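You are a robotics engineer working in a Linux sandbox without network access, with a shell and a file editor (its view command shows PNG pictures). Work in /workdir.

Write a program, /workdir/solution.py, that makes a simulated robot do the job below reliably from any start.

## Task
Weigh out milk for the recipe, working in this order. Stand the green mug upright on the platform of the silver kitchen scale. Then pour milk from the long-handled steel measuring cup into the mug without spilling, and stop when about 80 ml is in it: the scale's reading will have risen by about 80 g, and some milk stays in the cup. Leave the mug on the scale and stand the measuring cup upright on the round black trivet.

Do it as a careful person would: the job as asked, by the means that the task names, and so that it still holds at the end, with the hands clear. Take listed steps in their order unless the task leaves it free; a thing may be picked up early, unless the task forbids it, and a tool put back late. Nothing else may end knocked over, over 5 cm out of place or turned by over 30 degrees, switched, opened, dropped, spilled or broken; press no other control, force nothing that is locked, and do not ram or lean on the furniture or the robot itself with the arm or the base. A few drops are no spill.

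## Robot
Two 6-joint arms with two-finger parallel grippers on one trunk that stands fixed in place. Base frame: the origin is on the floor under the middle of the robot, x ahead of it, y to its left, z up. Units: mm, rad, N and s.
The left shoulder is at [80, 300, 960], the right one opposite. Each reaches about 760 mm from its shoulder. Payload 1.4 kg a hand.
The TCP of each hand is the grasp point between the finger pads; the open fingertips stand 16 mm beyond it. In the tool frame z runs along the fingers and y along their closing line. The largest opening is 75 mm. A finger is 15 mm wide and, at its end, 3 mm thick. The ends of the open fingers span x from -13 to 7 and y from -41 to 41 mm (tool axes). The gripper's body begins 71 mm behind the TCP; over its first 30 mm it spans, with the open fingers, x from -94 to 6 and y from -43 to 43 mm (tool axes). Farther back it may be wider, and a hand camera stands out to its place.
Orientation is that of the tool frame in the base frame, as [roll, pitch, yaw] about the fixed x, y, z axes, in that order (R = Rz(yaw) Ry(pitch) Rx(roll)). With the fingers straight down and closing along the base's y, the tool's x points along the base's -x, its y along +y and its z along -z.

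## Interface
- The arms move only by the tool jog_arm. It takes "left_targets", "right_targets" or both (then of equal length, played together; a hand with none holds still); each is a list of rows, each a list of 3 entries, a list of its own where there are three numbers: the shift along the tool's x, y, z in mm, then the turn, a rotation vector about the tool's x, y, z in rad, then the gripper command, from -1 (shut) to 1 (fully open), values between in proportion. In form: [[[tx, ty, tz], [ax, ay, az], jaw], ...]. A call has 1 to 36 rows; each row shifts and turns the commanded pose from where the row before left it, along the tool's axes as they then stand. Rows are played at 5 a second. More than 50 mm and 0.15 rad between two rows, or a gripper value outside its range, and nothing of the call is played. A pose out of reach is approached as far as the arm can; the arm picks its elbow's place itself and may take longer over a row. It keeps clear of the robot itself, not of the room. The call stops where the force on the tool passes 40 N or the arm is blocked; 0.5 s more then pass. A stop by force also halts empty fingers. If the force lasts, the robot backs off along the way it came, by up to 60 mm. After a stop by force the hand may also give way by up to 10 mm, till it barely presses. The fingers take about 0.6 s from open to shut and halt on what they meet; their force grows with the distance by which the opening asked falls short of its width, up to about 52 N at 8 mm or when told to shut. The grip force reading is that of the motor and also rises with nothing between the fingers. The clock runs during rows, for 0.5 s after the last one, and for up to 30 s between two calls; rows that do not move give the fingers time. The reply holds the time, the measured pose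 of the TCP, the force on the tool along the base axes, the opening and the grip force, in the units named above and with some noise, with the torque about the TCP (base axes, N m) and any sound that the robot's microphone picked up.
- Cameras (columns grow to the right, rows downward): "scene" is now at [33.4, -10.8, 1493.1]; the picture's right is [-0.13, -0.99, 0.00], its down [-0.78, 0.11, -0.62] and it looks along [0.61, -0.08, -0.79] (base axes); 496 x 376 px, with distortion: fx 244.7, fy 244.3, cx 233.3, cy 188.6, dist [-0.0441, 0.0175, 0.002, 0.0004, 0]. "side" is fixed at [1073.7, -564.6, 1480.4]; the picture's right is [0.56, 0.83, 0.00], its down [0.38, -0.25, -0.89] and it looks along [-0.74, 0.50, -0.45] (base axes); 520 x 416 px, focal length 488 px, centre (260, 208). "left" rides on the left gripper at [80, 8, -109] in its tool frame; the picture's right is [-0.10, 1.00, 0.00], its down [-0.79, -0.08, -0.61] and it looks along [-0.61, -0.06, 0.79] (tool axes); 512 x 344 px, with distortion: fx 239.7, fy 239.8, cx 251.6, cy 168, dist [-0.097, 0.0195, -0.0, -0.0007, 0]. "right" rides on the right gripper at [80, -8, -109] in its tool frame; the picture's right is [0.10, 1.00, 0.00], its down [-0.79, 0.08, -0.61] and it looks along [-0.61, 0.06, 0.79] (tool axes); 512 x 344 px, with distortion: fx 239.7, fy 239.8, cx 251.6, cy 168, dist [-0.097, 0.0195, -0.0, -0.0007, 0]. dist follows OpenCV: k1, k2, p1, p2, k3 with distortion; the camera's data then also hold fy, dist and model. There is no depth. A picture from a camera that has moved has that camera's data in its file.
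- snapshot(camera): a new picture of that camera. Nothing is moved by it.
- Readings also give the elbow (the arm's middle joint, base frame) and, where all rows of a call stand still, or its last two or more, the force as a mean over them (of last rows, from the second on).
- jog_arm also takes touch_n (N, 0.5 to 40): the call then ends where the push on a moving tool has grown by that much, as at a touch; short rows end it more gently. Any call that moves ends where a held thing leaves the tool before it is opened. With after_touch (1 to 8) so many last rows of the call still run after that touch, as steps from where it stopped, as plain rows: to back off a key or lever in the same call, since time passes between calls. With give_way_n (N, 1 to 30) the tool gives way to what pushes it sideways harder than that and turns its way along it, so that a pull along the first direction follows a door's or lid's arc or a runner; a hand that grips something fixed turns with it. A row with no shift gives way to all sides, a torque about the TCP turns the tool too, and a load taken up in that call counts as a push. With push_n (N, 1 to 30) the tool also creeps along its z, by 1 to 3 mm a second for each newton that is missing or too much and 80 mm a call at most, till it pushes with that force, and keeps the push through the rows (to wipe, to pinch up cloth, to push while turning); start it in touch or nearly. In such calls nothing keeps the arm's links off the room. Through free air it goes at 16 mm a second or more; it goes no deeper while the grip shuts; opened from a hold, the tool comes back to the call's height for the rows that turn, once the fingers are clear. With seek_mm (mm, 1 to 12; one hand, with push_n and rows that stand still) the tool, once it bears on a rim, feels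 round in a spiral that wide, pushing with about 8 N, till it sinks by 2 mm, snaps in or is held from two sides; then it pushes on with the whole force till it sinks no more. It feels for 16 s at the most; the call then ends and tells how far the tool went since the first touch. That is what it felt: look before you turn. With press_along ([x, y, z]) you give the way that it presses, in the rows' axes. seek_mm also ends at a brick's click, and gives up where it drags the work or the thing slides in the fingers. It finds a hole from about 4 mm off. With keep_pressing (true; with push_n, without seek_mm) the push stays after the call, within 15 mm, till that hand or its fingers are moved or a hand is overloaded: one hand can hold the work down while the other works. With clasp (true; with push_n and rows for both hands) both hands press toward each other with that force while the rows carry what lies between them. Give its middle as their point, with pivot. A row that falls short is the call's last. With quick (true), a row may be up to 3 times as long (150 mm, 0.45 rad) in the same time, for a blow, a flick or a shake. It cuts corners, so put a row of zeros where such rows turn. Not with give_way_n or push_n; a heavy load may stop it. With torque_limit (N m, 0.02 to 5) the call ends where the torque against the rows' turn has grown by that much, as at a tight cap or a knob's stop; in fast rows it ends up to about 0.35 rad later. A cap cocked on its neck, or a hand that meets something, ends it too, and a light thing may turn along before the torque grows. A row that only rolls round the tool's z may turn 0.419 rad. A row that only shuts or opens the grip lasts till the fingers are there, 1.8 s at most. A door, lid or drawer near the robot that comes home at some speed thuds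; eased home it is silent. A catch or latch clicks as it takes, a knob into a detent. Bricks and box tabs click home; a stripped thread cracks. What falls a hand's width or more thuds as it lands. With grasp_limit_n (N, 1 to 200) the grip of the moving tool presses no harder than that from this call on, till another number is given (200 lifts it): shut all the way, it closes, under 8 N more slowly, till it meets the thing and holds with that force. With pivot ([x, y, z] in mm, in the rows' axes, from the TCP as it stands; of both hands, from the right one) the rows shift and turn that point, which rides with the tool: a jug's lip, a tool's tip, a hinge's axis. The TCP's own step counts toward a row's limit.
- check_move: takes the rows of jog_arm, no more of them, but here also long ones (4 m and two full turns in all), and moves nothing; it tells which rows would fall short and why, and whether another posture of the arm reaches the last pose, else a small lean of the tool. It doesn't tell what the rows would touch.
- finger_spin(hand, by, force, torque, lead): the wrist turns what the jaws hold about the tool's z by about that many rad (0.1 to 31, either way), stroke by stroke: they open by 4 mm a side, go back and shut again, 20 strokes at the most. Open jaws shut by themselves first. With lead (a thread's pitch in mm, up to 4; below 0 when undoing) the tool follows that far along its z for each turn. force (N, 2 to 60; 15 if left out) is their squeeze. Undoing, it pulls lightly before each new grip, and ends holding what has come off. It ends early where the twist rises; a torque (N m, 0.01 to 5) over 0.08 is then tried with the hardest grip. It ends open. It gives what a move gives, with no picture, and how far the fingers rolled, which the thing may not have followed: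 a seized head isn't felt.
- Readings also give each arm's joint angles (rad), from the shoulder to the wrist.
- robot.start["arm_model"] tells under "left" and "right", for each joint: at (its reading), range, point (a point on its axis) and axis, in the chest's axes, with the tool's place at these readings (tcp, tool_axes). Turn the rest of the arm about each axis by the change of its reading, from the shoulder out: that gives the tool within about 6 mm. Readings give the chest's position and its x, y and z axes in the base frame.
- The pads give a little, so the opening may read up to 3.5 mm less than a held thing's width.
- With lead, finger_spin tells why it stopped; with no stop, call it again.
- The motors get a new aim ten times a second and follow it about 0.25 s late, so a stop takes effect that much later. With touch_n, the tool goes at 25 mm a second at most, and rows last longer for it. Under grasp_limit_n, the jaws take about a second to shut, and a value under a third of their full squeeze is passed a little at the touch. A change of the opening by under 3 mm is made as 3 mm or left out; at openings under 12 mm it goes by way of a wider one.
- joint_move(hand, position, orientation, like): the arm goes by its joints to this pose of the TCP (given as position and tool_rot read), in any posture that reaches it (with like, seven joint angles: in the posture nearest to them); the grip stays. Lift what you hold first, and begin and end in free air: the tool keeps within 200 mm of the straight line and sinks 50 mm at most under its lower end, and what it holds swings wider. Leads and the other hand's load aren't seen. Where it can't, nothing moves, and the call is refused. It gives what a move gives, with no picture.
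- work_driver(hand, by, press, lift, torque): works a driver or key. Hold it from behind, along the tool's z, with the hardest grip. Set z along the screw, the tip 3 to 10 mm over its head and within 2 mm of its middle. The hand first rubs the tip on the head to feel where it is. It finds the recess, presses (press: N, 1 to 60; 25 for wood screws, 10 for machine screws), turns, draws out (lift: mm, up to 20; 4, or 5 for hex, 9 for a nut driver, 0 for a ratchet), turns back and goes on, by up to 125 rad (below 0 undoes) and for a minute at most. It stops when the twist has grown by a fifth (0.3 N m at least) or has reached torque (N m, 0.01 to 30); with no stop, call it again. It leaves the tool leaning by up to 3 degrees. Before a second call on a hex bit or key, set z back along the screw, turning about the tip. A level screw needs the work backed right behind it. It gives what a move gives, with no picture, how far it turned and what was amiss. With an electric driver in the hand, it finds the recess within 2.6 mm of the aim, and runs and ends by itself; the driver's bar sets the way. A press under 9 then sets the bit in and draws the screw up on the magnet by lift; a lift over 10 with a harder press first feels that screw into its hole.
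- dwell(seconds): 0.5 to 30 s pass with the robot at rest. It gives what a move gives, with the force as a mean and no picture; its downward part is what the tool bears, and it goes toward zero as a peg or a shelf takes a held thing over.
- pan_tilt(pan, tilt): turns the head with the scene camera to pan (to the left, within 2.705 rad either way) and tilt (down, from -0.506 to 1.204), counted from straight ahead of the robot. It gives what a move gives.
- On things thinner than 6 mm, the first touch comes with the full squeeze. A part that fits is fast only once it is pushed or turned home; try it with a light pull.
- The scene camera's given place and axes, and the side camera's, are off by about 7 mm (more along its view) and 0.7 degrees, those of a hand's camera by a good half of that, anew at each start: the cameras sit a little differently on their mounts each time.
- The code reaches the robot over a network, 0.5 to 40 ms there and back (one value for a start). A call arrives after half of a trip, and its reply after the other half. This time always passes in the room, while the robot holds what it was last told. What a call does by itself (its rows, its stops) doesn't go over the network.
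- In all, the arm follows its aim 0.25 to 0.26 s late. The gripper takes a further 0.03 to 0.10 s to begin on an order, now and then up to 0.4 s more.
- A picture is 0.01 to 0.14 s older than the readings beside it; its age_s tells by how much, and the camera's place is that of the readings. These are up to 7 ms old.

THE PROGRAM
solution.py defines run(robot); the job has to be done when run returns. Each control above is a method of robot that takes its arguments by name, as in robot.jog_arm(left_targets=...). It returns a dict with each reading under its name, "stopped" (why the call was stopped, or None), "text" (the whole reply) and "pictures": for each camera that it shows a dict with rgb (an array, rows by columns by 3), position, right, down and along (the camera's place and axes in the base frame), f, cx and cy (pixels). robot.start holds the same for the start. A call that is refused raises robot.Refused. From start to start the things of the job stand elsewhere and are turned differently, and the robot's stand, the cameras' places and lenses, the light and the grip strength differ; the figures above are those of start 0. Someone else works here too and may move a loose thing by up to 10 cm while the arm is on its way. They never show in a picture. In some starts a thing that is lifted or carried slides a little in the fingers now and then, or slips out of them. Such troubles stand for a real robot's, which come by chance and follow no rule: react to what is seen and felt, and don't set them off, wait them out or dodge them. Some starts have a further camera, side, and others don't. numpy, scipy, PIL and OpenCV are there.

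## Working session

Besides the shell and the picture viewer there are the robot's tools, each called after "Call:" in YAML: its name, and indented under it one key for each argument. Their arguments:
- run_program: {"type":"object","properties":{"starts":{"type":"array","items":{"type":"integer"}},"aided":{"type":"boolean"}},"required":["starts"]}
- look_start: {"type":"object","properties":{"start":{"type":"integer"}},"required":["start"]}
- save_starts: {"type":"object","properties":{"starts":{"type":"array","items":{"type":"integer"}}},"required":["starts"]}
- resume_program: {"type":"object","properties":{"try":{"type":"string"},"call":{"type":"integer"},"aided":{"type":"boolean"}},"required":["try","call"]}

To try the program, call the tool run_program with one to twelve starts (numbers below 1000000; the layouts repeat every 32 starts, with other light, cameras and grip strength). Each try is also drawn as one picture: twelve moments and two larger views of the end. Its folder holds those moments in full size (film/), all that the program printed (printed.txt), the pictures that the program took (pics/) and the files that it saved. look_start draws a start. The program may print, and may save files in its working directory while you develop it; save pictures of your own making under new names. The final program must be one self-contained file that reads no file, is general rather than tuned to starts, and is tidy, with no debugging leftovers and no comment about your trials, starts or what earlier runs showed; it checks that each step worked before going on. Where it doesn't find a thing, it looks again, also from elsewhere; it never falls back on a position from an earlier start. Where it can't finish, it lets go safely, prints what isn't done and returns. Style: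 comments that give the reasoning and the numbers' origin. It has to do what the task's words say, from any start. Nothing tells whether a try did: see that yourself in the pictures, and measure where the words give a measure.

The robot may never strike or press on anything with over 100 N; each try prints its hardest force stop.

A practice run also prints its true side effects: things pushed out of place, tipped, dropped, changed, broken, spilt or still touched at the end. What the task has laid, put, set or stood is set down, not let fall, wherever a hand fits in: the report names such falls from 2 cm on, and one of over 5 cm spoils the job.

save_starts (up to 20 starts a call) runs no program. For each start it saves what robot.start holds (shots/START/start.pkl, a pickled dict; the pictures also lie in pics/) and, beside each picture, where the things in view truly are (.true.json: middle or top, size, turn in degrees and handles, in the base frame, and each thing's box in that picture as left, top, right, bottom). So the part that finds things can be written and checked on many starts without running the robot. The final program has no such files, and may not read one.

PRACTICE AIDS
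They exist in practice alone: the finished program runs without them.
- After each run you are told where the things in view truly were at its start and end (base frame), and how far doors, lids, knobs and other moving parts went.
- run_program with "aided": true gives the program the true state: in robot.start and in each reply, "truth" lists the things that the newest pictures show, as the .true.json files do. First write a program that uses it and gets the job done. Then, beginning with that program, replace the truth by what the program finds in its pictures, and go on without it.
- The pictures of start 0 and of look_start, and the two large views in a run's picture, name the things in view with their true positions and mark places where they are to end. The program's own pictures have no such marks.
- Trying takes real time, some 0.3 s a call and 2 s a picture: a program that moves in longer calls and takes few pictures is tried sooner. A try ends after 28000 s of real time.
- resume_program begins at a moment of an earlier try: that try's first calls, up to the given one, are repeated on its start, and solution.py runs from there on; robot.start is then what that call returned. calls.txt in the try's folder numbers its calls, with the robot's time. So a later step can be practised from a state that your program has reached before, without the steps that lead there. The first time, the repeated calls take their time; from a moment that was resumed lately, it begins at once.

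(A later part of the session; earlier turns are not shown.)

```bash
cd /workdir && cat src/p1_geom.py src/p2_arm.py
```

```text
import itertools

import cv2
import numpy as np
from scipy.optimize import least_squares, minimize
from scipy.spatial.transform import Rotation

UP = np.array([0.0, 0.0, 1.0])


def turn(vector):
    return Rotation.from_rotvec(vector).as_matrix()


def turn_of(matrix):
    return Rotation.from_matrix(matrix).as_rotvec()


def unit(vectors):
    return vectors / (np.linalg.norm(vectors, axis=-1, keepdims=True) + 1e-12)


def heading(degrees):
    a = np.radians(degrees)
    return np.stack([np.cos(a), np.sin(a), np.zeros_like(a)], -1)


def bearing(vector):
    return float(np.degrees(np.arctan2(vector[1], vector[0])))


def wrap(degrees):
    return (degrees + 180.0) % 360.0 - 180.0


def at_height(point, z):
    return np.array([point[0], point[1], z], float)


def apart(a, b):
    return float(np.hypot(a[0] - b[0], a[1] - b[1]))


def tool(yaw, tilt, roll):
    """Tool axes: the fingers lean by `tilt` from straight down toward the bearing `yaw`, then roll."""
    yaw, tilt, roll = np.radians([yaw, tilt, roll])
    return turn(UP * yaw) @ turn([0, -tilt, 0]) @ np.diag([-1.0, 1.0, -1.0]) @ turn(UP * roll)


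def grid(*axes):
    return np.stack(np.meshgrid(*axes, indexing="ij"), -1).reshape(-1, len(axes))


def span(half, step):
    n = int(round(half / step))
    return np.arange(-n, n + 1) * float(step)


class View:
    """One picture with its camera."""

    def __init__(self, picture):
        self.rgb = np.asarray(picture["rgb"])
        self.grey = cv2.cvtColor(self.rgb, cv2.COLOR_RGB2GRAY).astype(np.float32)
        self.free = np.ones(self.grey.shape, np.float32)
        self.place = np.array(picture["position"], float)
        axes = np.array([picture["right"], picture["down"], picture["along"]], float).T
        self.axes = Rotation.from_matrix(axes).as_matrix()
        self.focal = np.array([picture["f"], picture.get("fy", picture["f"])], float)
        self.middle = np.array([picture["cx"], picture["cy"]], float)
        self.dist = np.array(picture.get("dist", np.zeros(5)), float)

    def project(self, points):
        local = (points - self.place) @ self.axes
        depth = np.maximum(local[..., 2], 1e-3)
        x, y = local[..., 0] / depth, local[..., 1] / depth
        k1, k2, p1, p2, k3 = self.dist
        r2 = np.minimum(x * x + y * y, 3.0)
        gain = 1 + r2 * (k1 + r2 * (k2 + r2 * k3))
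        x, y = np.clip(x, -9, 9), np.clip(y, -9, 9)
        u = x * gain + 2 * p1 * x * y + p2 * (r2 + 2 * x * x)
        v = y * gain + 2 * p2 * x * y + p1 * (r2 + 2 * y * y)
        return np.stack([u, v], -1) * self.focal + self.middle

    def rays(self, pixels):
        (fx, fy), (cx, cy) = self.focal, self.middle
        matrix = np.array([[fx, 0, cx], [0, fy, cy], [0, 0, 1]])
        flat = cv2.undistortPoints(np.array(pixels, float).reshape(-1, 1, 2), matrix, self.dist)[:, 0]
        rays = np.c_[flat, np.ones(len(flat))] @ self.axes.T
        return rays / np.linalg.norm(rays, axis=1, keepdims=True)

    def on_level(self, pixels, z):
        rays = self.rays(pixels)
        return self.place + rays * ((z - self.place[2]) / rays[:, 2:])

    def swing(self, rotation, about):
        self.place = about + rotation @ (self.place - about)
        self.axes = rotation @ self.axes

    def hide(self, points, margin):
        points = points[(points - self.place) @ self.axes[:, 2] > 5]
        if len(points):
            hull = cv2.convexHull(np.int32(self.project(points)))
            cv2.fillConvexPoly(self.free, hull, 0.0)
            cv2.polylines(self.free, [hull], True, 0.0, 2 * margin)


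def sample(image, pixels):
    """The image's values at these pixels, of any array shape; zero outside it."""
    flat = np.float32(pixels).reshape(-1, 2)
    count = len(flat)
    flat = np.pad(flat, ((0, -count % 1024), (0, 0))).reshape(-1, 1024, 2)
    values = cv2.remap(image, flat, None, cv2.INTER_LINEAR)
    return values.reshape(-1, *image.shape[2:])[:count].reshape(pixels.shape[:-1] + image.shape[2:])


FIN = np.array([[5, 16, 3], [-7, 16, 3], [-23, -9, 8], [-43, -28, 15], [-94, -47, 23], [-94, -62, 23],
                [10, -62, 23], [10, -47, 23]], float)
RAIL = grid([-94.0, 6.0], [-44.0, 44.0], [-83.0, -62.0])
WRIST = grid([-45.0, 45.0], [-45.0, 45.0], [-300.0, -62.0])
CAMERA = grid([0.0, 100.0], [-25.0, 25.0], [-135.0, -85.0])


def gripper_parts(gap):
    parts = [RAIL]
    for side in (-1, 1):
        inner = np.c_[FIN[:, 0], np.full(len(FIN), side * gap / 2), FIN[:, 1]]
        parts.append(np.vstack([inner, inner + np.outer(FIN[:, 2], [0, side, 0])]))
    return parts


def line_segments(view):
    """Straight edges in the picture: the normal of each one's plane of sight, its middle ray and its length."""
    big = cv2.resize(np.uint8(view.grey), None, fx=2, fy=2, interpolation=cv2.INTER_CUBIC)
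    found = cv2.createLineSegmentDetector(cv2.LSD_REFINE_STD, 0.6).detect(big)[0]
    ends = np.zeros((0, 2, 2)) if found is None else found.reshape(-1, 2, 2) / 2 - 0.25
    length = np.linalg.norm(ends[:, 0] - ends[:, 1], axis=1)
    keep = length > 9
    if keep.sum() < 20:
        return None
    ends, length = ends[keep], length[keep]
    keep = sample(view.free, ends.mean(1)) > 0.5
    a, b = view.rays(ends[keep, 0]), view.rays(ends[keep, 1])
    normal, middle = np.cross(a, b), a + b
    return (normal / np.linalg.norm(normal, axis=1, keepdims=True),
            middle / np.linalg.norm(middle, axis=1, keepdims=True), length[keep])


def square_up(view):
    """The small turn of the camera that makes the room's edges run along its three axes."""
    segments = line_segments(view)
    if segments is None:
        return None
    normal, middle, length = segments

    def skew(turns):
        axes = np.swapaxes(turn(turns), -1, -2)
        return (normal @ axes) / np.sqrt(np.maximum(1 - (middle @ axes) ** 2, 0.02))

    turns = np.radians(grid(*[span(8, 1)] * 3))
    votes = np.exp(-0.5 * (np.abs(skew(turns)).min(-1) / 0.02) ** 2) @ np.minimum(length, 40)
    best = turns[votes.argmax()]
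    sigma = np.hypot(0.25 / length, 0.002)
    rows = np.arange(len(length))
    for gate in (6, 4, 3):
        error = np.abs(skew(best))
        axis = error.argmin(1)
        used = (error[rows, axis] < gate * sigma + 0.005) & (np.sort(error, 1)[:, 1] > 0.05)
        fit = least_squares(lambda w: np.r_[(skew(w)[rows, axis] / sigma)[used], w / 0.05], best,
                            loss="cauchy")
        best = fit.x
    spread = np.sqrt(np.linalg.eigvalsh(np.linalg.inv(fit.jac.T @ fit.jac)).max())
    return best, spread, int(used.sum())


def ring(radius, count=72):
    return radius * heading(np.arange(count) * 360.0 / count)


def slopes(image, blur):
    smooth = cv2.GaussianBlur(image, (0, 0), blur)
    return np.dstack([cv2.Sobel(smooth, cv2.CV_32F, 1, 0), cv2.Sobel(smooth, cv2.CV_32F, 0, 1)]) / 8


def climb(score, start, step):
    start = np.array(start, float)
    simplex = np.vstack([start, start + np.diag(np.broadcast_to(step, start.shape))])
    best = minimize(lambda x: -score(x), start, method="Nelder-Mead",
                    options=dict(initial_simplex=simplex, xatol=0.1, fatol=1e-3))
    return best.x, -best.fun


class Outline:
    """Edges of a thing, as points about its reference point with the edge's direction and its outward side."""

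    def __init__(self, image, points, outward, along=None, either=False):
        self.image, self.points, self.either = np.float32(image), points, either
        self.outward = np.broadcast_to(outward, points.shape)
        self.along = np.cross(UP, self.outward) if along is None else np.broadcast_to(along, points.shape)

    def scorer(self, view, near, blur):
        """A function that counts, for each place of the thing, the points with an edge and the points in sight."""
        gradient = slopes(self.image, blur) * blur
        pixels = view.project(near + self.points)
        normal = (view.project(near + self.points + unit(self.along)) - pixels)[:, ::-1] * [1, -1]
        side = np.sum(normal * (view.project(near + self.points + unit(self.outward)) - pixels), 1, keepdims=True)
        normal = unit(normal) * np.sign(side)

        def count(points):
            at = view.project(points)
            slope, seen = sample(gradient, at), sample(view.free, at)
            fall = -np.sum(slope * normal, -1)
            if self.either:
                square = np.sum(slope * slope, -1) + 1e-6
                found = np.tanh(np.sqrt(square)) * (2 * fall * fall / square - 1)
            else:
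                found = np.tanh(fall)
            return np.sum(found * seen, -1), seen.sum(-1)
        return count


def fit_outlines(view, outlines, guess, reach, rise, step=3.0, blurs=(3.0, 2.0, 1.0), hinges=()):
    """Slide the outlines by up to `reach` sideways and `rise` in height, and turn them a little about the base
    axes listed in `hinges`, to where the picture has these edges. Gives the place, the turn and the share found."""
    every = np.vstack([outline.points for outline in outlines])
    centre = every.mean(0)

    def scorer(near, blur):
        counts = [outline.scorer(view, near, blur) for outline in outlines]

        def score(places, rotation=np.eye(3)):
            found, seen = np.sum([count(places[..., None, :] + centre + (outline.points - centre) @ rotation.T)
                                  for count, outline in zip(counts, outlines)], 0)
            return found / np.maximum(seen, 0.6 * len(every))
        return score

    places = guess + grid(span(reach, step), span(reach, step), span(rise, step))
    coarse = scorer(guess, blurs[0])
    scores = np.concatenate([coarse(part) for part in np.array_split(places, len(places) // 2000 + 1)])
    # Turns are counted in hundredths of a radian, which move an outline about as much as a millimetre does.
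    state = np.r_[places[scores.argmax()], np.zeros(3)]
    free = np.r_[True, True, rise > 0, np.isin(range(3), hinges)]
    for blur in blurs[1:]:
        score = scorer(state[:3], blur)

        def trial(values):
            state[free] = values
            return score(state[:3], turn(state[3:] / 100)) - 1e-4 * state[3:] @ state[3:]
        state[free], quality = climb(trial, state[free], 2.0)
    rotation = turn(state[3:] / 100)
    return state[:3] + centre - rotation @ centre, rotation, quality


FINGER_EDGES = ((np.array([[7, 0, 14.5], [7, 2.5, 14.5]]), [0, 0, 1], 4),
                (np.array([[7, 2.5, 14.5], [7, 7, -12], [7, 22, -50]]), [0, 1, 0], 12),
                (np.array([[-5.5, 0, 15.5], [-17.5, 0, 0], [-35, 0, -28]]), [0, -1, 0], 8))


def fit_fingers(view, place, axes, gap):
    """Where the TCP is by the dark outline of the two fingers."""
    edges = []
    for (corners, outward, count), side in itertools.product(FINGER_EDGES, (-1, 1)):
        for a, b in zip(corners, corners[1:]):
            edges += [np.array([point + [0, gap / 2, 0], outward, b - a]) * [1, side, 1] @ axes.T
                      for point in np.linspace(a, b, count + 2)[1:-1]]
    outline = Outline(-1.5 * shade(view), *np.swapaxes(edges, 0, 1))
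    return fit_outlines(view, [outline], place, 13.5, 13.5, step=1.5, blurs=(2.0, 1.2, 0.8))


class Trouble(Exception):
    """A step that could not be done."""


NO_LOAD = 0.0, np.zeros(3)


class Arm:
    """One arm, steered in its true pose: its readings plus the errors that its camera has shown."""

    REAL = [0, 1, 3, 4, 5, 6]
    FRICTION = np.radians([0.15, 0.45, 0.45, 0.4, 0.2, 0.3])
    SAG = np.radians([0.0, 0.1, 0.0, -0.1, 0.0, 0.0])
    STIFFNESS = 1000 * np.array([80.0, 70.0, 60.0, 12.0, 10.0, 10.0])
    DOUBT = np.r_[np.radians([1.0, 1.0, 1.5, 2.0, 2.0, 2.0]), 6.0, 6.0, 6.0] ** 2
    LEVER = 200.0

    def __init__(self, robot, name):
        self.robot, self.name = robot, name
        model, chest = robot.start["arm_model"][name], np.array(robot.start["chest position"], float)
        self.at, self.limits, axes, points = (np.array(model[key], float)[self.REAL]
                                              for key in ("at", "range", "axis", "point"))
        self.axes, self.points = axes / np.linalg.norm(axes, axis=1, keepdims=True), points + chest
        self.cross = np.cross(np.eye(3), self.axes[:, None])
        self.tip = chest + model["tcp"], Rotation.from_matrix(np.transpose(model["tool_axes"])).as_matrix()
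        self.error = np.zeros(9)
        self.jaw = 1.0
        self.load, self.held, self.source, self.engaged = NO_LOAD, None, None, False
        self.sagging = False
        self.read(robot.start)
        self.give_in()
        self.seat, self.seat_quality = np.zeros(3), 0.6
        if name in robot.start.get("pictures", {}):
            self.seat_camera(robot.start["pictures"][name])

    def read(self, reply):
        self.joints = np.array(reply[self.name + "_joint angles"], float)[self.REAL]
        self.gap = reply[self.name + "_finger_gap"]

    def give_in(self):
        self.goal, self.lead = self.joints.copy(), -self.bend(self.joints)
        self.told = self.joints.copy()

    def chain(self, joints):
        """Place, axes and Jacobian of the tool for these joint angles."""
        rotation, shift, axes, points = np.eye(3), np.zeros(3), [], []
        for angle, axis, point, cross in zip(joints - self.at, self.axes, self.points, self.cross):
            axes.append(rotation @ axis)
            points.append(rotation @ point + shift)
            rotation = rotation @ (np.eye(3) + np.sin(angle) * cross + (1 - np.cos(angle)) * cross @ cross)
            shift = points[-1] - rotation @ point
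        place = rotation @ self.tip[0] + shift
        return place, rotation @ self.tip[1], np.c_[np.cross(axes, place - points), self.LEVER * np.array(axes)].T

    def bend(self, joints):
        """How far beyond these joint angles the springy joints have to be told to go, to bear the load."""
        weight, centre = self.load
        _, axes, jacobian = self.chain(joints)
        wrench = np.r_[weight * UP, np.cross(axes @ centre, weight * UP) / self.LEVER]
        return self.SAG + wrench @ jacobian / self.STIFFNESS

    def pose(self, joints=None):
        place, axes, _ = self.chain((self.joints if joints is None else joints) + self.error[:6])
        return place + self.error[6:], axes

    def natural(self, point):
        """The bearing of a point from the shoulder."""
        return bearing(point - self.points[0])

    def miss(self, joints, place, axes):
        now, now_axes, jacobian = self.chain(joints + self.error[:6])
        return np.r_[place - now - self.error[6:], self.LEVER * turn_of(axes @ now_axes.T)], jacobian

    def bounds(self, margin):
        low, high = self.limits[:, 0] + margin, self.limits[:, 1] - margin
        # Short of a straight elbow the arm keeps its stiffness along its length.
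        low[2] = 0.4
        return low, high

    def seed(self, place):
        return np.array([np.radians(self.natural(place)) * self.axes[0, 2], 0.3, 1.6, 0.3, 1.57, 0.0])

    def solve(self, place, axes, seed=None, margin=0.03):
        """Joint readings that bring the tool to this true pose, or None."""
        joints = self.seed(place) if seed is None else seed
        for _ in range(40):
            miss, jacobian = self.miss(joints, place, axes)
            if np.linalg.norm(miss) < 0.1:
                return joints
            step = np.linalg.solve(jacobian.T @ jacobian + 25 * np.eye(6), jacobian.T @ miss)
            joints = np.clip(joints + step * min(1.0, 0.5 / np.abs(step).max()), *self.bounds(margin))
        return None

    def reach(self, place, axes, seed):
        """Like solve, but at a joint's limit the tool may be turned by up to 7 degrees from what was asked."""
        joints = self.solve(place, axes, seed, margin=0.015)
        if joints is None:
            weights = np.repeat([1.0, 0.05], 3)
            fit = least_squares(lambda q: weights * self.miss(q, place, axes)[0], np.clip(seed, *self.bounds(0.02)),
                                bounds=self.bounds(0.015))
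            dbg("slack", self.name, fit.fun)
            if np.linalg.norm(fit.fun) > 0.05 * self.LEVER * np.radians(7):
                raise Trouble("the %s arm cannot reach %s" % (self.name, np.round(place)))
            joints = fit.x
        return joints

    def order(self, control, **arguments):
        """Call one of the robot's controls. Gives why it stopped or was refused, else None."""
        try:
            reply = control(**arguments)
        except self.robot.Refused as refusal:
            return str(refusal)
        self.read(reply)
        return reply["stopped"] or ("out of reach" if "out of reach" in reply["text"] else None)

    def hop(self, joints):
        self.told, (place, axes, _) = joints, self.chain(joints)
        return self.order(self.robot.joint_move, hand=self.name, position=place.tolist(),
                          orientation=Rotation.from_matrix(axes).as_euler("xyz").tolist(),
                          like=np.insert(joints, 2, 0.0).tolist())

    def jog(self, steps):
        rows, (place, axes, _) = [], self.chain(self.told)
        for self.told, self.jaw in steps:
            ahead, ahead_axes, _ = self.chain(self.told)
            rows.append([(axes.T @ (ahead - place)).tolist(), turn_of(axes.T @ ahead_axes).tolist(), self.jaw])
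            place, axes = ahead, ahead_axes
        stop = self.order(self.robot.jog_arm, **{self.name + "_targets": rows})
        if stop and "blocked" in stop:
            borne = self.chain(self.told - self.bend(self.told))[0]
            dbg("sag", self.chain(self.joints)[0] - borne)
            if np.linalg.norm(self.chain(self.joints)[0] - borne) < 35:
                self.sagging = True
                return self.hop(self.told)
        return stop

    def send(self, commands, gap=None):
        gaps = np.linspace(37.5 * (self.jaw + 1), 37.5 * (self.jaw + 1) if gap is None else gap, len(commands) + 1)[1:]
        steps, last = [], self.told
        for joints, opening in zip(commands, gaps):
            joints = np.clip(joints + self.bend(joints), *(self.limits + [0.005, -0.005]).T)
            step = self.chain(joints)[2] @ (joints - last)
            parts = 1 + int(max(np.linalg.norm(step[:3]) / 44, np.linalg.norm(step[3:]) / self.LEVER / 0.135))
            jaw = -1.0 if opening < 12 else float(opening / 37.5 - 1)
            steps += [(between, jaw) for between in np.linspace(last, joints, parts + 1)[1:]]
            last = joints
        if self.sagging and gap is None and len(steps) <= 6:
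            stops = (self.hop(joints) for joints, _ in steps[::-2][::-1])
        else:
            stops = (self.jog(steps[first:first + 36]) for first in range(0, len(steps), 36))
        for stop in filter(None, stops):
            self.give_in()
            raise Trouble("the %s arm was stopped: %s" % (self.name, stop))

    def follow(self, path, gap=None):
        commands, mark = [], self.joints.copy()
        for joints in path:
            moving = np.abs(joints - mark) > 0.004
            self.lead = np.where(moving, self.FRICTION * np.sign(joints - mark), self.lead)
            mark = np.where(moving, joints, mark)
            commands.append(joints + self.lead)
        self.goal = path[-1]
        self.send(commands, gap)

    def line(self, place, axes=None, pace=20.0, pivot=np.zeros(3), least=1, gap=None):
        """Straight to a pose, easing in and out; `pace` is the longest step in mm a row."""
        start, start_axes = self.pose(self.goal)
        axes = start_axes if axes is None else axes
        twist = turn_of(axes @ start_axes.T)
        a, b = start + start_axes @ pivot, place + axes @ pivot
        path = [self.goal]
        for part in eased(max(np.linalg.norm(place - start), 300 * np.linalg.norm(twist)) / pace, least):
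            now = turn(twist * part) @ start_axes
            path.append(self.reach(a + (b - a) * part - now @ pivot, now, path[-1]))
        self.follow(path[1:], gap)

    def shift(self, vector, pace=20.0):
        self.line(self.pose(self.goal)[0] + vector, pace=pace)

    def swing(self, place, axes, gap=None):
        """To a pose through free air, each joint at an even pace."""
        change = self.reach(place, axes, self.seed(place)) - self.goal
        speeds = [self.chain(self.goal + change * part)[2] @ change for part in np.linspace(0, 1, 7)]
        rows = max(max(np.linalg.norm(v[:3]) / 32, np.linalg.norm(v[3:]) / self.LEVER / 0.11) for v in speeds)
        self.follow([self.goal + change * part for part in eased(rows)], gap)

    def settle(self, within=2.0, tries=5):
        for _ in range(tries):
            miss = self.goal - self.joints
            off = self.chain(self.joints)[2] @ miss
            if np.linalg.norm(off[:3]) < within and np.linalg.norm(off[3:]) < 1.5 * within:
                break
            way = np.where(np.abs(miss) > 0.0015, np.sign(miss), 0.0)
            further = way * np.maximum(way * self.lead + 0.6 * np.abs(miss), 0.5 * self.FRICTION)
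            self.lead = np.clip(np.where(way == 0, self.lead, further), -0.03, 0.03)
            self.send([self.goal + self.lead])

    def rise(self, height):
        """Up by the shoulder joint alone, which works also at the edge of the reach."""
        if height > 0:
            change = np.eye(6)[1] * height / self.chain(self.goal)[2][2, 1]
            self.follow([self.goal + change * part for part in eased(height / 12)])

    def lag(self):
        """How far the tool is above its goal."""
        return self.pose()[0][2] - self.pose(self.goal)[0][2]

    def set_down(self, place, axes):
        self.line(place + 2 * UP, axes, pace=5)
        dbg("low", self.pose()[0] - place)
        self.load, self.sagging = NO_LOAD, False
        for depth in range(5, 45, 6):
            self.line(place - depth * UP, axes, pace=4)
            dbg("down", depth, self.pose()[0] - place)
            if self.lag() > 3:
                return self.line(self.pose()[0])
        raise Trouble("nothing bears what the %s hand sets down" % self.name)

    def grip(self, gap, rows):
        self.send([self.goal + self.lead] * rows, gap)

    def learn(self, twist=np.zeros(3), shift=None):
        """Take in that the tool truly lies turned and shifted by so much from where it was thought to be."""
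        jacobian = np.c_[self.chain(self.joints + self.error[:6])[2], np.eye(6, 3)]
        miss = np.r_[np.zeros(3) if shift is None else shift, self.LEVER * twist]
        if shift is None:
            jacobian, miss = jacobian[3:], miss[3:]
        gain = self.DOUBT[:, None] * jacobian.T
        self.error += gain @ np.linalg.solve(jacobian @ gain + 0.05 * np.eye(len(miss)), miss)

    def bulk(self):
        """The hand and what it holds, as corners of convex pieces."""
        place, axes = self.pose()
        parts = [place + part @ axes.T for part in gripper_parts(self.gap) + [WRIST, CAMERA]]
        if self.held is not None:
            parts.append(place + axes @ self.held + np.vstack([ring(42, 12), ring(42, 12) + 55 * UP]))
        return parts

    def seat_camera(self, picture):
        if self.gap > 30 and self.seat_quality < 0.9:
            place, axes, _ = self.chain(self.joints)
            found, _, quality = fit_fingers(View(picture), place, axes, self.gap)
            dbg("seat", self.name[0], axes.T @ (place - found), "%.2f" % quality)
            if quality > self.seat_quality:
                self.seat, self.seat_quality = axes.T @ (place - found), quality

    def mount(self, picture):
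        view = View(picture)
        (read, read_axes, _), (place, axes) = self.chain(self.joints), self.pose()
        view.swing(axes @ read_axes.T, read)
        view.place += place - read + axes @ self.seat
        for part in gripper_parts(self.gap):
            view.hide(place + part @ axes.T, 8)
        return view

    def look(self, square=True, avoid=()):
        picture = self.picture = self.robot.snapshot(camera=self.name)["pictures"][self.name]
        self.seat_camera(picture)
        if square:
            view = self.mount(picture)
            for points in avoid:
                view.hide(points, 10)
            fit = square_up(view)
            dbg(" sq", self.name[0], None if fit is None else "%s %.2f %d" % (np.degrees(fit[0]), np.degrees(fit[1]), fit[2]))
            if fit is not None and fit[1] < 0.01:
                self.learn(twist=fit[0])
        return self.mount(picture)


def eased(steps, least=1):
    """Fractions of a move along a half cosine, whose fastest step is 1/steps of the way."""
    count = max(least, int(np.ceil(np.pi / 2 * steps)))
    return (1 - np.cos(np.pi * np.arange(1, count + 1) / count)) / 2
```

```bash
cd /workdir && cat src/p3_find.py src/p3b_read.py; cat dev/rec.py; cat build.sh; cat dev/sum.sh
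```

```text
COUNTER = 900.0
MUG_RADIUS, MUG_HEIGHT = 39.0, 95.0
CUP_RADIUS, CUP_HEIGHT = 38.5, 51.0
CUP_FOOT, TAPER = 36.0, 0.02
SCALE_HALF, SCALE_TOP = np.array([110.0, 85.0]), 918.0


def shade(view):
    return np.sqrt(view.grey) / 0.6


def greenness(view):
    colours = view.rgb / np.median(view.rgb[::4, ::4] / (view.grey[::4, ::4, None] + 1.0), (0, 1))
    red, green, blue = np.moveaxis(np.float32(colours), -1, 0)
    return (green - (red + blue) / 2) * 110 / np.median(view.grey)


def fit_mug(view, base, reach, rise, lean=np.eye(3), loose=False):
    """The middle of the mug's base, by the edges of its green wall and white mouth; if `loose`, also its lean."""
    green, light = greenness(view) / 5, shade(view)
    for _ in range(2):
        eye = (view.place - base) @ lean
        edge = np.degrees(np.arccos(min(0.95, MUG_RADIUS / np.hypot(*eye[:2]))))
        near, far, sides = (heading(bearing(eye) + angles) @ lean.T for angles in (
            np.linspace(-0.8, 0.8, 20) * edge, np.linspace(100, 260, 20), np.repeat([-edge, edge], 16)))
        up = lean @ UP
        levels = np.tile(np.linspace(10, MUG_HEIGHT - 6, 16), 2)[:, None] * up
        outlines = [Outline(green, MUG_RADIUS * sides + levels, sides, up),
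                    Outline(green, (MUG_RADIUS - 1) * near + MUG_HEIGHT * up, up, np.cross(up, near)),
                    Outline(green, (MUG_RADIUS - 2) * near, -up, np.cross(up, near))]
        if eye[2] > MUG_HEIGHT + 15:
            outlines.append(Outline(light, (MUG_RADIUS - 1) * far + MUG_HEIGHT * up, far, np.cross(up, far)))
        base, more, quality = fit_outlines(view, outlines, base, reach, rise, step=max(2.0, max(reach, rise) / 10),
                                           hinges=(0, 1) if loose else ())
        lean, reach, rise = more @ lean, min(reach, 4), min(rise, 4)
    return base, lean, quality


def fit_standing_mug(view, base, lean, reach):
    """The mug standing upright or, as with one side up on the scale, leaning by about 17 degrees."""
    upright = lean[2, 2] > 0.99
    fit = fit_mug(view, base, reach, min(reach, 24), lean, loose=not upright)
    if upright and quality_of(fit) < 0.66:
        leans = [turn(0.3 * way) for way in ring(1.0, 8)]
        other = max((fit_mug(view, base + 56 * UP - 47 * lean[:, 2], reach, min(reach, 24), lean, loose=True)
                     for lean in leans), key=quality_of)
        if other[1][2, 2] < 0.98 and quality_of(other) > quality_of(fit) + 0.1:
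            return other
    return fit


def fit_cup(view, guess, reach, rise):
    circle = ring(CUP_RADIUS)
    return fit_outlines(view, [Outline(shade(view), circle + CUP_HEIGHT * UP, circle)], guess, reach, rise)


def fit_held_cup(view, base, lean, reach):
    """The middle of the cup's base, seen from below: by its dark outline, two sides and the base's far half."""
    dark, up, eye = -shade(view), lean @ UP, (view.place - base) @ lean
    edge = np.degrees(np.arccos(CUP_FOOT / np.hypot(*eye[:2])))
    circle, sides = (heading(bearing(eye) + angles) @ lean.T for angles in (
        np.linspace(edge + 5, 355 - edge, 32), np.repeat([-edge, edge], 14)))
    levels = np.tile(np.linspace(5, 42, 14), 2)[:, None]
    outlines = [Outline(dark, (CUP_FOOT - 0.7) * circle, circle - up, np.cross(up, circle)),
                Outline(dark, (CUP_FOOT + TAPER * levels) * sides + levels * up, sides, up)]
    return fit_outlines(view, outlines, base, reach, reach, step=min(3.0, reach / 4), blurs=(2.0, 1.4, 1.0))


def rounded_box(half, radius, step=7.0):
    points, outward = [], []
    for side in range(4):
        normal, along = heading(90.0 * side), heading(90.0 * side + 90)
        out, wide = half[side % 2], half[1 - side % 2] - radius
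        for normals, places in ((np.tile(normal, (len(span(wide, step)), 1)), span(wide, step)),
                                (heading(90.0 * side + np.array([22.0, 45.0, 68.0])), np.full(3, wide))):
            points.append((out - radius) * normal + places[:, None] * along + radius * normals)
            outward.append(normals)
    return np.vstack(points), np.vstack(outward)


TRIVET_RADIUS, TRIVET_TOP = 90.0, 918.0
BEARINGS = np.arange(-180.0, 180.0, 5)
WORKTOP = grid(np.arange(300.0, 790.0, 6), np.arange(-650.0, 560.0, 6), [COUNTER])


def near(point, reach):
    return at_height(point, COUNTER) + grid(span(reach, 6), span(reach, 6), [0.0])


def mean_over(view, image, places, spots):
    """For each place, the image's mean over these spots about it; unseen spots count as the image's median."""
    at = view.project(places[:, None] + spots)
    seen = sample(view.free, at)
    return np.mean(sample(np.float32(image), at) * seen + np.median(image) * (1 - seen), -1)


def quality_of(fit):
    return fit[-1]


def peaks(places, scores, count=4, spacing=50.0):
    found = []
    while len(found) < count and np.isfinite(scores.max()):
        found.append(places[scores.argmax()])
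        scores = np.where(np.linalg.norm(places - found[-1], axis=1) < spacing, -np.inf, scores)
    return found


def find_mug(view, places=WORKTOP):
    green = np.clip(greenness(view) / 20, 0, 1)
    toward = unit((view.place - places) * [1, 1, 0])
    frames = np.stack([toward, np.cross(UP, toward), np.broadcast_to(UP, toward.shape)], 1)
    levels = np.array([20.0, 50.0, 80.0])[:, None, None] * UP
    wall = (MUG_RADIUS * heading(span(50, 25)) + levels).reshape(-1, 3)
    around = np.vstack([(ring(54, 4)[1::2] + levels).reshape(-1, 3), ring(20, 4) + MUG_HEIGHT * UP, [[56, 0, 0]]])
    scores = mean_over(view, green, places, wall @ frames) - mean_over(view, green, places, around @ frames)
    return max((fit_mug(view, place, 10, 0) for place in peaks(places, scores, 2)), key=quality_of)


def mug_handle(view, base):
    """For each of BEARINGS, how much green outside the mug's wall a handle that points there would cover."""
    green = np.clip(greenness(view) / 15, 0, 1) - 0.35
    body = np.zeros(green.shape, np.float32)
    hull = cv2.convexHull(np.int32(view.project(mug_points(base, 2.0)).round()))
    cv2.fillConvexPoly(body, hull, 1.0)
    arc = np.radians(span(75, 10))
    loops = base + heading(BEARINGS)[:, None] * (38 + 34 * np.cos(arc))[:, None] + (52 + 30 * np.sin(arc))[:, None] * UP
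    return sample(green * (1 - body) * view.free, view.project(loops)).sum(1)


def mug_points(base, margin=0.0):
    circle = ring(MUG_RADIUS + margin, 24)
    return base + np.vstack([circle - margin * UP, circle + (MUG_HEIGHT + margin) * UP])


def fit_trivet(view, base, reach, rise):
    circle = ring(TRIVET_RADIUS)
    levels = np.where(circle @ (base - view.place) > 0, 17.0, 4.0)[:, None] * UP
    return fit_outlines(view, [Outline(-shade(view), circle + levels, circle)], base, reach, rise, blurs=(2.0, 1.2))


def find_trivet(view, places=WORKTOP, rise=0):
    light = np.log(view.grey + 10)
    top = (TRIVET_TOP - COUNTER) * UP
    inside = np.max([mean_over(view, light, places, part + top) for part in ring(70, 20).reshape(4, 5, 3)], 0)
    around = np.array([mean_over(view, light, places, part) for part in ring(108, 24).reshape(6, 4, 3)])
    scores = np.sort(around, 0)[1:4].mean(0) - inside
    fits = [fit_trivet(view, place, 15 + rise, rise) for place in peaks(places, scores, 4, 90)]
    return max(fits, key=quality_of)


def find_cup(view, places=WORKTOP):
    light = np.log(view.grey + 30)
    top = CUP_HEIGHT * UP
    inside = np.vstack([ring(10, 3), ring(24, 9)]) + top
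    scores = mean_over(view, light, places, inside) - mean_over(view, light, places, ring(50, 16) + top)
    fits = []
    for place in peaks(places, scores, 6):
        base, _, rim = fit_cup(view, place, 9, 0)
        handle, ridge = cup_handle(view, base)
        fits.append((base, handle, rim * ridge))
    return max(fits, key=quality_of)


DISPLAY, DISPLAY_HALF = np.array([-86.0, 0.0, 0.0]), np.array([12.0, 30.0])
BUTTON, BUTTON_RADIUS = np.array([-86.0, -55.0, 1.0]), 9.0


def fit_scale(view, middle, yaw, reach, rise):
    axes, light, circle = turn(UP * np.radians(yaw)).T, shade(view) * 1.5, ring(BUTTON_RADIUS, 24)
    (edge, out), (frame, beside) = rounded_box(SCALE_HALF, 16), rounded_box(DISPLAY_HALF, 2, 6.0)
    outlines = [Outline(light, edge @ axes, out @ axes, either=True),
                Outline(light, (DISPLAY + frame) @ axes, beside @ axes, either=True),
                Outline(-light, (BUTTON + circle) @ axes, circle @ axes)]
    middle, more, quality = fit_outlines(view, outlines, middle, reach, rise, blurs=(2.0, 1.5, 1.0), hinges=(2,))
    return middle, yaw + bearing(more[:, 0]), quality


def display_tint(view, middles, yaw=0.0):
    """How much greener the display's place is than the steel beside it."""
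    green, axes = np.clip(greenness(view), -20, 20), turn(UP * np.radians(yaw)).T
    inside = grid([-7.0, 0.0, 7.0], [-25.0, -21.0, 21.0, 25.0], [0.0])
    beside = np.vstack([grid([22.0, 40.0], span(60, 20), [0.0]), grid([-6.0, 6.0], [-74.0, 45.0, 65.0], [0.0])])
    return (mean_over(view, green, middles, (DISPLAY + inside) @ axes)
            - mean_over(view, green, middles, (DISPLAY + beside) @ axes))


def find_scale(view, places=WORKTOP):
    light = np.log(view.grey + 10)
    grain = np.abs(cv2.GaussianBlur(light, (0, 0), 0.7) - cv2.medianBlur(light, 5))
    grain = np.log(cv2.GaussianBlur(grain, (0, 0), 1.5) + 0.003)
    places = places + (SCALE_TOP - COUNTER) * UP
    inside = grid(np.linspace(-55, 90, 5), span(64, 32), [0.0])
    around = np.array([mean_over(view, grain, places, side)
                       for side in np.array_split(rounded_box(SCALE_HALF + 8, 16, 30.0)[0], 4)])
    scores = np.sort(around, 0)[:2].mean(0) - mean_over(view, grain, places, inside)
    scores += np.clip(display_tint(view, places), 0, 10) / 20
    middle, yaw, quality = fit_scale(view, places[scores.argmax()], 0.0, 15, 0)
    return middle, yaw, quality * np.clip(display_tint(view, middle[None], yaw)[0] / 5, 0, 1)


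def cup_handle(view, base):
    """The bearing of the cup's handle: the spoke at the rim's height that stands out most from both its sides."""
    yaws = np.arange(-180.0, 180.0, 1.5)
    spokes = base + CUP_HEIGHT * UP + heading(yaws)[:, None] * np.arange(48.0, 122.0, 4)[:, None]
    left, middle, right = (sample(shade(view), view.project(spokes + side * heading(yaws + 90)[:, None]))
                           for side in (14, 0, -14))
    ridge = np.maximum(np.minimum(middle - left, middle - right), np.minimum(left - middle, right - middle))
    scores = np.tanh(ridge / 2).mean(1)
    return yaws[scores.argmax()], scores.max()


GLYPHS = {
    "0": [[(11, 25), (6, 23), (4.5, 13.5), (6, 4), (11, 2), (16, 4), (17.5, 13.5), (16, 23), (11, 25)]],
    "1": [[(4, 21), (11, 25), (12, 25), (12, 2)], [(4, 2), (19, 2)]],
    "2": [[(4, 20), (6, 24), (11, 25), (16, 24), (17, 19), (14, 14), (7, 8), (4, 2), (18, 2)]],
    "3": [[(4, 21), (7, 24), (11, 25), (16, 23), (17, 19), (14, 15), (10, 14), (15, 13), (18, 8), (16, 3), (11, 2), (6, 3), (4, 6)]],
    "4": [[(15, 2), (15, 25), (13, 25), (3, 8), (20, 8)]],
    "5": [[(17, 25), (6, 25), (5, 14), (11, 16), (16, 14), (18, 9), (16, 4), (11, 2), (6, 3), (4, 6)]],
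    "6": [[(17, 22), (12, 25), (7, 23), (4, 14), (6, 5), (11, 2), (16, 4), (18, 9), (16, 14), (11, 16), (5, 12)]],
    "7": [[(4, 25), (18, 25), (12, 14), (9, 2)]],
    "8": [[(11, 14), (6, 16), (5, 21), (8, 25), (14, 25), (17, 21), (16, 16), (11, 14), (5, 11), (4, 6), (8, 2), (14, 2), (18, 6), (17, 11), (11, 14)]],
    "9": [[(5, 5), (10, 2), (15, 4), (18, 13), (16, 22), (11, 25), (6, 23), (4, 18), (6, 13), (11, 11), (17, 15)]],
    "g": [[(18, 19), (18, -2), (16, -6), (11, -7), (6, -5)], [(17, 15), (11, 19), (6, 17), (4, 11), (6, 4), (11, 2), (17, 6)]],
}
CELL, DOT, STROKE = (22, 36), 0.52, 3.5


def glyph(sign, blur):
    fine = np.zeros((4 * CELL[1], 4 * CELL[0]), np.uint8)
    for stroke in GLYPHS[sign]:
        points = np.array(stroke) * [1, -1] + [0, 25 if sign == "g" else 31]
        cv2.polylines(fine, [np.int32(64 * points)], False, 255, int(4 * STROKE), cv2.LINE_AA, 4)
    coarse = cv2.resize(np.float32(fine), CELL, interpolation=cv2.INTER_AREA)
    return cv2.filter2D(coarse, -1, blur, borderType=cv2.BORDER_CONSTANT)


def read_display(view, middle, yaw):
    """How well each number from 0 to 999 matches the display, as a mean correlation of its three digits."""
    down, right = np.meshgrid(span(42, 1), span(72, 1), indexing="ij")
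    spots = DISPLAY - DOT * np.dstack([down, right, 0 * down])
    pixels = view.project(middle + spots @ turn(UP * np.radians(yaw)).T)
    ink = -cv2.remap((view.grey / 255) ** GAMMA, np.float32(pixels), None, cv2.INTER_CUBIC)
    around = pixels[30:55, 60:85] - pixels[42, 72]
    blur = np.exp(-0.5 * np.sum(around ** 2, -1) / SIGMA ** 2)
    match = {sign: cv2.matchTemplate(ink, glyph(sign, blur / blur.sum()), cv2.TM_CCOEFF_NORMED) for sign in GLYPHS}
    digits = np.array([cv2.dilate(match[str(digit)], np.ones((SLACK, SLACK))) for digit in range(10)])
    best, unit_at = digits.max(0), 7 * CELL[0] // 2
    text = match["g"][6:, unit_at:] + sum(best[:-6, k * CELL[0]:k * CELL[0] - unit_at] for k in range(3))
    row, column = np.unravel_index(text.argmax(), text.shape)
    hundreds, tens, ones = (digits[:, row, column + k * CELL[0]] for k in range(3))
    return (hundreds[:, None, None] + tens[:, None] + ones).ravel() / 3
GAMMA, SIGMA, SLACK = 1.5, 0.8, 3


import pickle as _pickle, copy
np.set_printoptions(precision=1, suppress=True, linewidth=200)
_LOG = []; _JOB = []
def dbg(*a):
    open('dbg.txt', 'a').write(' '.join(str(x) for x in a) + '\n')
def keep(tag, view, **extra):
    _LOG.append(('view', tag, dict(view.__dict__, grey=None, free=view.free > 0.5), extra))
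def _plain(d):
    return {k: v for k, v in d.items() if isinstance(v, (np.ndarray, float, int, str, np.floating)) or v is None or k in ('told', 'load', 'source', 'tip')}
def _state():
    if not _JOB or not hasattr(_JOB[0], 'right'): return None
    j = _JOB[0]; return _pickle.dumps((_plain(j.__dict__), _plain(j.left.__dict__), _plain(j.right.__dict__)))
_init = Job.__init__
def _spy(self, robot): _JOB[:] = [self]; _init(self, robot)
Job.__init__ = _spy
def truth(robot):
    t = {x['name']: x for x in robot.last.get('truth', [])[::-1]}; out = {}
    if 'mug' in t: m = t['mug']; out['mug'] = at_height(np.array(m['centre']) - 19 * heading(m['yaw']), m['foot_top_z'][0])
    if 'measuring cup' in t: out['cup'] = t['measuring cup']
    return out
def cup_truth(c, way):
    u = np.sin(np.radians(c['tilt'])) * heading(way) + np.cos(np.radians(c['tilt'])) * UP
    h = heading(c['yaw']); h = unit(h - UP * (h @ u) / u[2]); return np.array(c['centre']) - 43.5 * h - 26 * u, np.c_[h, np.cross(u, h), u]
def true_heel(job):
    t = truth(job.robot)
    if 'cup' not in t or 'mug' not in t or not hasattr(job, 'way'): return ''
    B, R = cup_truth(t['cup'], job.way); w = heading(job.way); s = np.radians(t['cup']['tilt'])
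    heel = B + 36 * (np.cos(s) * w - np.sin(s) * UP) - t['mug'] - 95 * UP
    r = np.array([w, np.cross(UP, w), UP]) @ heel; r[0] += 25.5 * np.sin(max(s, np.radians(25)))
    return 'TRUE tilt %d mid/lat/h %s' % (t['cup']['tilt'], r)
class _Rec:
    def __init__(s, robot): s._r = robot; s.start = robot.start; s.Refused = robot.Refused; s.n = 0; s.last = robot.start
    def __getattr__(s, name):
        f = getattr(s._r, name)
        def g(**k):
            r = f(**k); s.n += 1; _LOG.append(('call', name, k, {a: b for a, b in r.items() if a != 'pictures'}, _state())); s.last = r
            if r['stopped']: dbg('STOP', s.n, r['stopped'])
            if 'sound' in r['text'] or 'hear' in r['text']: dbg('SOUND', s.n, [l for l in r['text'].split('\n') if 'sound' in l or 'hear' in l])
            return r
        return g
def resumed(robot, blob, start0):
    job = Job.__new__(Job); _JOB[:] = [job]; a, l, r = _pickle.loads(blob); job.__dict__.update(a); job.robot = robot
    now = robot.start; robot.start = dict(_pickle.loads(start0), **now)
    for name, d in (('left', l), ('right', r)):
        arm = Arm(robot, name); j, g = arm.joints, arm.gap; arm.__dict__.update(d); arm.joints, arm.gap = j, g; setattr(job, name, arm)
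    return job
_run = run
def run(robot):
    try: _run(_Rec(robot))
    finally: _pickle.dump(_LOG, open('log.pkl', 'wb'))
#!/bin/sh
# usage: build.sh main.py [nodev]
cat src/p1_geom.py src/p2_arm.py src/p3_find.py src/p3b_read.py "$1" > solution.py
[ -z "$2" ] && cat dev/rec.py >> solution.py
python3 -m py_compile solution.py
#!/bin/sh
for r in "$@"; do for d in /workdir/runs/$r*; do echo "== $(basename $d)"; grep -E "TROUBLE|STOP|SOUND|^poured|^trivet|^lift|slack" $d/dbg.txt | cut -c1-150 | uniq -w 12 -c | awk '{$1=$1};1'| tr '\n' ';'; echo; grep TRUE $d/dbg.txt | sed 's/.*tilt//; s/mid.lat.h//; s/[][]/ /g' | awk '$1>=24{n++; if(n==1){a=b=$2;c=e=$3;f=g=$4}; if($2<a)a=$2; if($2>b)b=$2; if($3<c)c=$3; if($3>e)e=$3; if($4<f)f=$4; if($4>g)g=$4; t=$1} END{print "  mid",a,b,"lat",c,e,"h",f,g,"tilt",t}'; done; done
```

```bash
cd /workdir && ls runs | tail -15; ls runs/028_start1; cat runs/028_start1/dbg.txt | head -70; head -40 runs/028_start1/calls.txt; cat dev/lib.py; cat dev/show.py
```

```text
027_start25
027_start26
027_start27
027_start28
027_start6
028_start0
028_start1
028_start10
028_start2
028_start20
028_start21
028_start29
028_start31
028_start42
028_start5
calls.txt
dbg.txt
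film
film.png
log.pkl
pics
printed.txt
solution.py
seat l [ 4.1 -0.2 -4.1] 0.84
seat r [-4.7 -1.5  0. ] 0.90
  mug [ 463.6 -194.6  900. ] 0.85
  scale [565.   -3.2 918. ] -0.3 ['0.68']
  trivet [445.6 310.8 900. ] 0.81
  cup [655.4 162.7 900. ] -90.0 0.89
TODO ['stand the mug ', 'pour the milk', 'stand the meas'] 8
seat r [-5.5 -1.3  2. ] 0.73
 sq r [ 2.3 -2.6 -0.1] 0.28 148
scale r [20.9  5.3  5.6] 0.87
seat r [-4.9 -0.9 -1.7] 0.83
 sq r [0.4 0.9 0.1] 0.14 193
mug r [-7.6  1.3 -5.9] lean 0 0.94
plan right handle 20 take 45 put 29 final 4 34 52 55
seat r [-5.8 -1.1  0.7] 0.93
 sq r [-0.2 -0.7 -0.8] 0.28 175
mug r [6.  0.7 3.4] lean 0 0.95
 sq r [-0.3  0.2  0.5] 0.16 183
mug r [-2.8  2.8 -0.3] lean 0 0.94
at mug [0.1 0.3 0.3]
gap 8.8
held 8.7 [5.5 6.8 3.5] 6 0.83
STOP 22 stopped in row 13 (right hand): the held thing left the tool; the commanded pose is now the measured one
TROUBLE the right arm was stopped: stopped in row 13 (right hand): the held thing left the tool; the commanded pose is now the measured one 22
  mug [ 553.2 -185.8  900. ] 0.47
  scale [565.3  -2.4 918. ] -0.4 ['0.70', '0.70']
  trivet near [445.8 311.7 900. ] 0.81
  cup [655.1 163.3 900. ] -90.0 0.91
TODO ['stand the mug ', 'pour the milk', 'stand the meas'] 29
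 sq r [ 2.3 -1.6  0.1] 0.17 140
scale r [17.1  8.6 -2.5] 0.86
 sq r [ 0.2 -0.   0.1] 0.13 195
mug r [-18.3  -1.6  17.2] lean 0 0.47
TROUBLE the mug is not where it was 33
  mug [ 554.6 -186.5  900. ] 0.46
  scale [566.2  -3.1 918. ] -0.2 ['0.70', '0.70']
  trivet near [446.5 311.2 900. ] 0.81
  cup [656.  162.8 900. ] -90.0 0.91
TODO ['stand the mug ', 'pour the milk', 'stand the meas'] 38
 sq r [ 2.3 -2.2 -0.1] 0.26 148
scale r [18.7  7.6  1.7] 0.87
 sq r [0.3 0.6 0.2] 0.13 189
mug r [-20.7  -1.3  12.9] lean 0 0.47
TROUBLE the mug is not where it was 42
  mug [ 552.6 -185.4  900. ] 0.46
  scale [564.8  -2.1 918. ] -0.3 ['0.70', '0.70']
  trivet near [445.8 312.  900. ] 0.82
  cup [654.7 163.7 900. ] -90.0 0.91
TODO ['stand the mug ', 'pour the milk', 'stand the meas'] 47
 sq r [ 2.3 -2.1 -0. ] 0.23 149
scale r [19.8  6.9  1.4] 0.87
 sq r [0.3 0.3 0.3] 0.15 204
mug r [-19.4   0.5  14.4] lean 0 0.48
TROUBLE the mug is not where it was 51
  mug [ 552.7 -185.9  900. ] 0.47
  scale [564.5  -2.3 918. ] -0.2 ['0.69', '0.69']
  trivet near [445.3 311.4 900. ] 0.82
  cup [654.4 163.1 900. ] -90.0 0.90
TODO ['stand the mug ', 'pour the milk', 'stand the meas'] 56
 sq r [ 2.2 -1.8 -0. ] 0.22 143
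scale r [18.8  7.2 -1.5] 0.87
 sq r [0.3 0.1 0.2] 0.13 192
mug r [-19.2   0.1  16.3] lean 0 0.46
TROUBLE the mug is not where it was 60
  mug [ 553.2 -185.2  900. ] 0.46
  scale [565.9  -2.4 918. ] -0.2 ['0.70', '0.70']
  trivet near [446.5 312.3 900. ] 0.82
  cup [656.  163.8 900. ] -90.0 0.90
TODO ['stand the mug ', 'pour the milk', 'stand the meas'] 65
 sq r [ 2.1 -1.9 -0. ] 0.20 145
1 1.7 s jog_arm
2 4.5 s jog_arm
3 6.4 s jog_arm
4 7.9 s jog_arm
5 10.7 s jog_arm
6 12.6 s jog_arm
7 13.7 s pan_tilt
8 13.7 s snapshot
9 20.8 s jog_arm
10 20.8 s snapshot
11 23.4 s jog_arm
12 23.4 s snapshot
13 29.3 s jog_arm
14 29.3 s snapshot
15 31.6 s jog_arm
16 31.6 s snapshot
17 33.1 s jog_arm
18 35.2 s jog_arm
19 37.2 s jog_arm
20 39.1 s jog_arm
21 39.1 s snapshot
22 43.0 s jog_arm
23 43.7 s jog_arm
24 45.4 s jog_arm
25 47.8 s jog_arm
26 48.7 s jog_arm
27 54.8 s jog_arm
28 55.8 s pan_tilt
29 55.9 s snapshot
30 62.1 s jog_arm
31 62.2 s snapshot
32 64.5 s jog_arm
33 64.5 s snapshot
34 68.0 s jog_arm
35 69.2 s jog_arm
36 73.1 s jog_arm
37 74.1 s pan_tilt
38 74.1 s snapshot
39 80.5 s jog_arm
40 80.5 s snapshot
for f in ('src/p1_geom.py','src/p2_arm.py','src/p3_find.py','src/p3b_read.py','dev/dbg.py'): exec(open('/workdir/'+f).read())
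def dbg(*a): pass
def views(run,tag=None):
    out=[]
    for e in pickle.load(open(f'/workdir/runs/{run}/log.pkl','rb')):
        if e[0]=='view' and (tag is None or e[1] in tag.split()):
            v=View.__new__(View); v.__dict__.update(e[2]); v.free=np.float32(v.free); v.grey=cv2.cvtColor(v.rgb,cv2.COLOR_RGB2GRAY).astype(np.float32); v.tag=e[1]; v.x=e[3]; out.append(v)
    return out
def cam_axes(name):
    s=1 if name=='left' else -1
    return Rotation.from_matrix(np.array([[-.1*s,1,0],[-.79,-.08*s,-.61],[-.61,-.06*s,.79]]).T).as_matrix(),np.array([80,8*s,-109.])
def tool_of(v,name):
    a,p=cam_axes(name); R=v.axes@a.T; return v.place-R@p,R
DEBUG=True
import json,glob,copy
def pic(path):
    d=json.load(open(path[:-4]+'.json')); d['rgb']=cv2.imread(path)[:,:,::-1].copy(); return View(d)
def scene(path):
    v=pic(path); f=square_up(v); v.swing(turn(f[0]),v.place); return v
def timeline(run,tag):
    """views with the job state (dict, left Arm, right Arm) at their time"""
    class R: start=pickle.load(open('/workdir/shots/%d/start.pkl'%(int(run.split('start')[1])%32),'rb'))
    out=[]; st=None; vs=iter(views(run)); last={}
    for e in pickle.load(open(f'/workdir/runs/{run}/log.pkl','rb')):
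        if e[0]=='call': st=e[4] or st; last.update(e[3])
        else:
            v=next(vs)
            if v.tag in tag.split():
                j,l,r=pickle.loads(st); L,Rr=Arm(R,'left'),Arm(R,'right'); L.__dict__.update(l); Rr.__dict__.update(r)
                if 'left_finger_gap' in last: L.read(last); Rr.read(last)
                v.job,v.L,v.R,v.last=j,L,Rr,dict(last); out.append(v)
    return out
import sys
exec(open('/workdir/dev/lib.py').read())
out,sc,nc=sys.argv[1],float(sys.argv[2]),int(sys.argv[3]); ims=[]
for spec in sys.argv[4:]:
    run,tags=spec.split(':')[:2]; vs=views(run,tags.replace(',',' '))
    if spec.count(':')==2: vs=[vs[int(i)] for i in spec.split(':')[2].split(',') if int(i)<len(vs)]
    for v in vs:
        im=big(v,sc); cv2.putText(im,run+' '+v.tag+' '+str(v.x.get('angle','')),(4,14),0,0.45,(0,255,255)); ims.append(im)
cv2.imwrite(out,tile(ims,nc))
```

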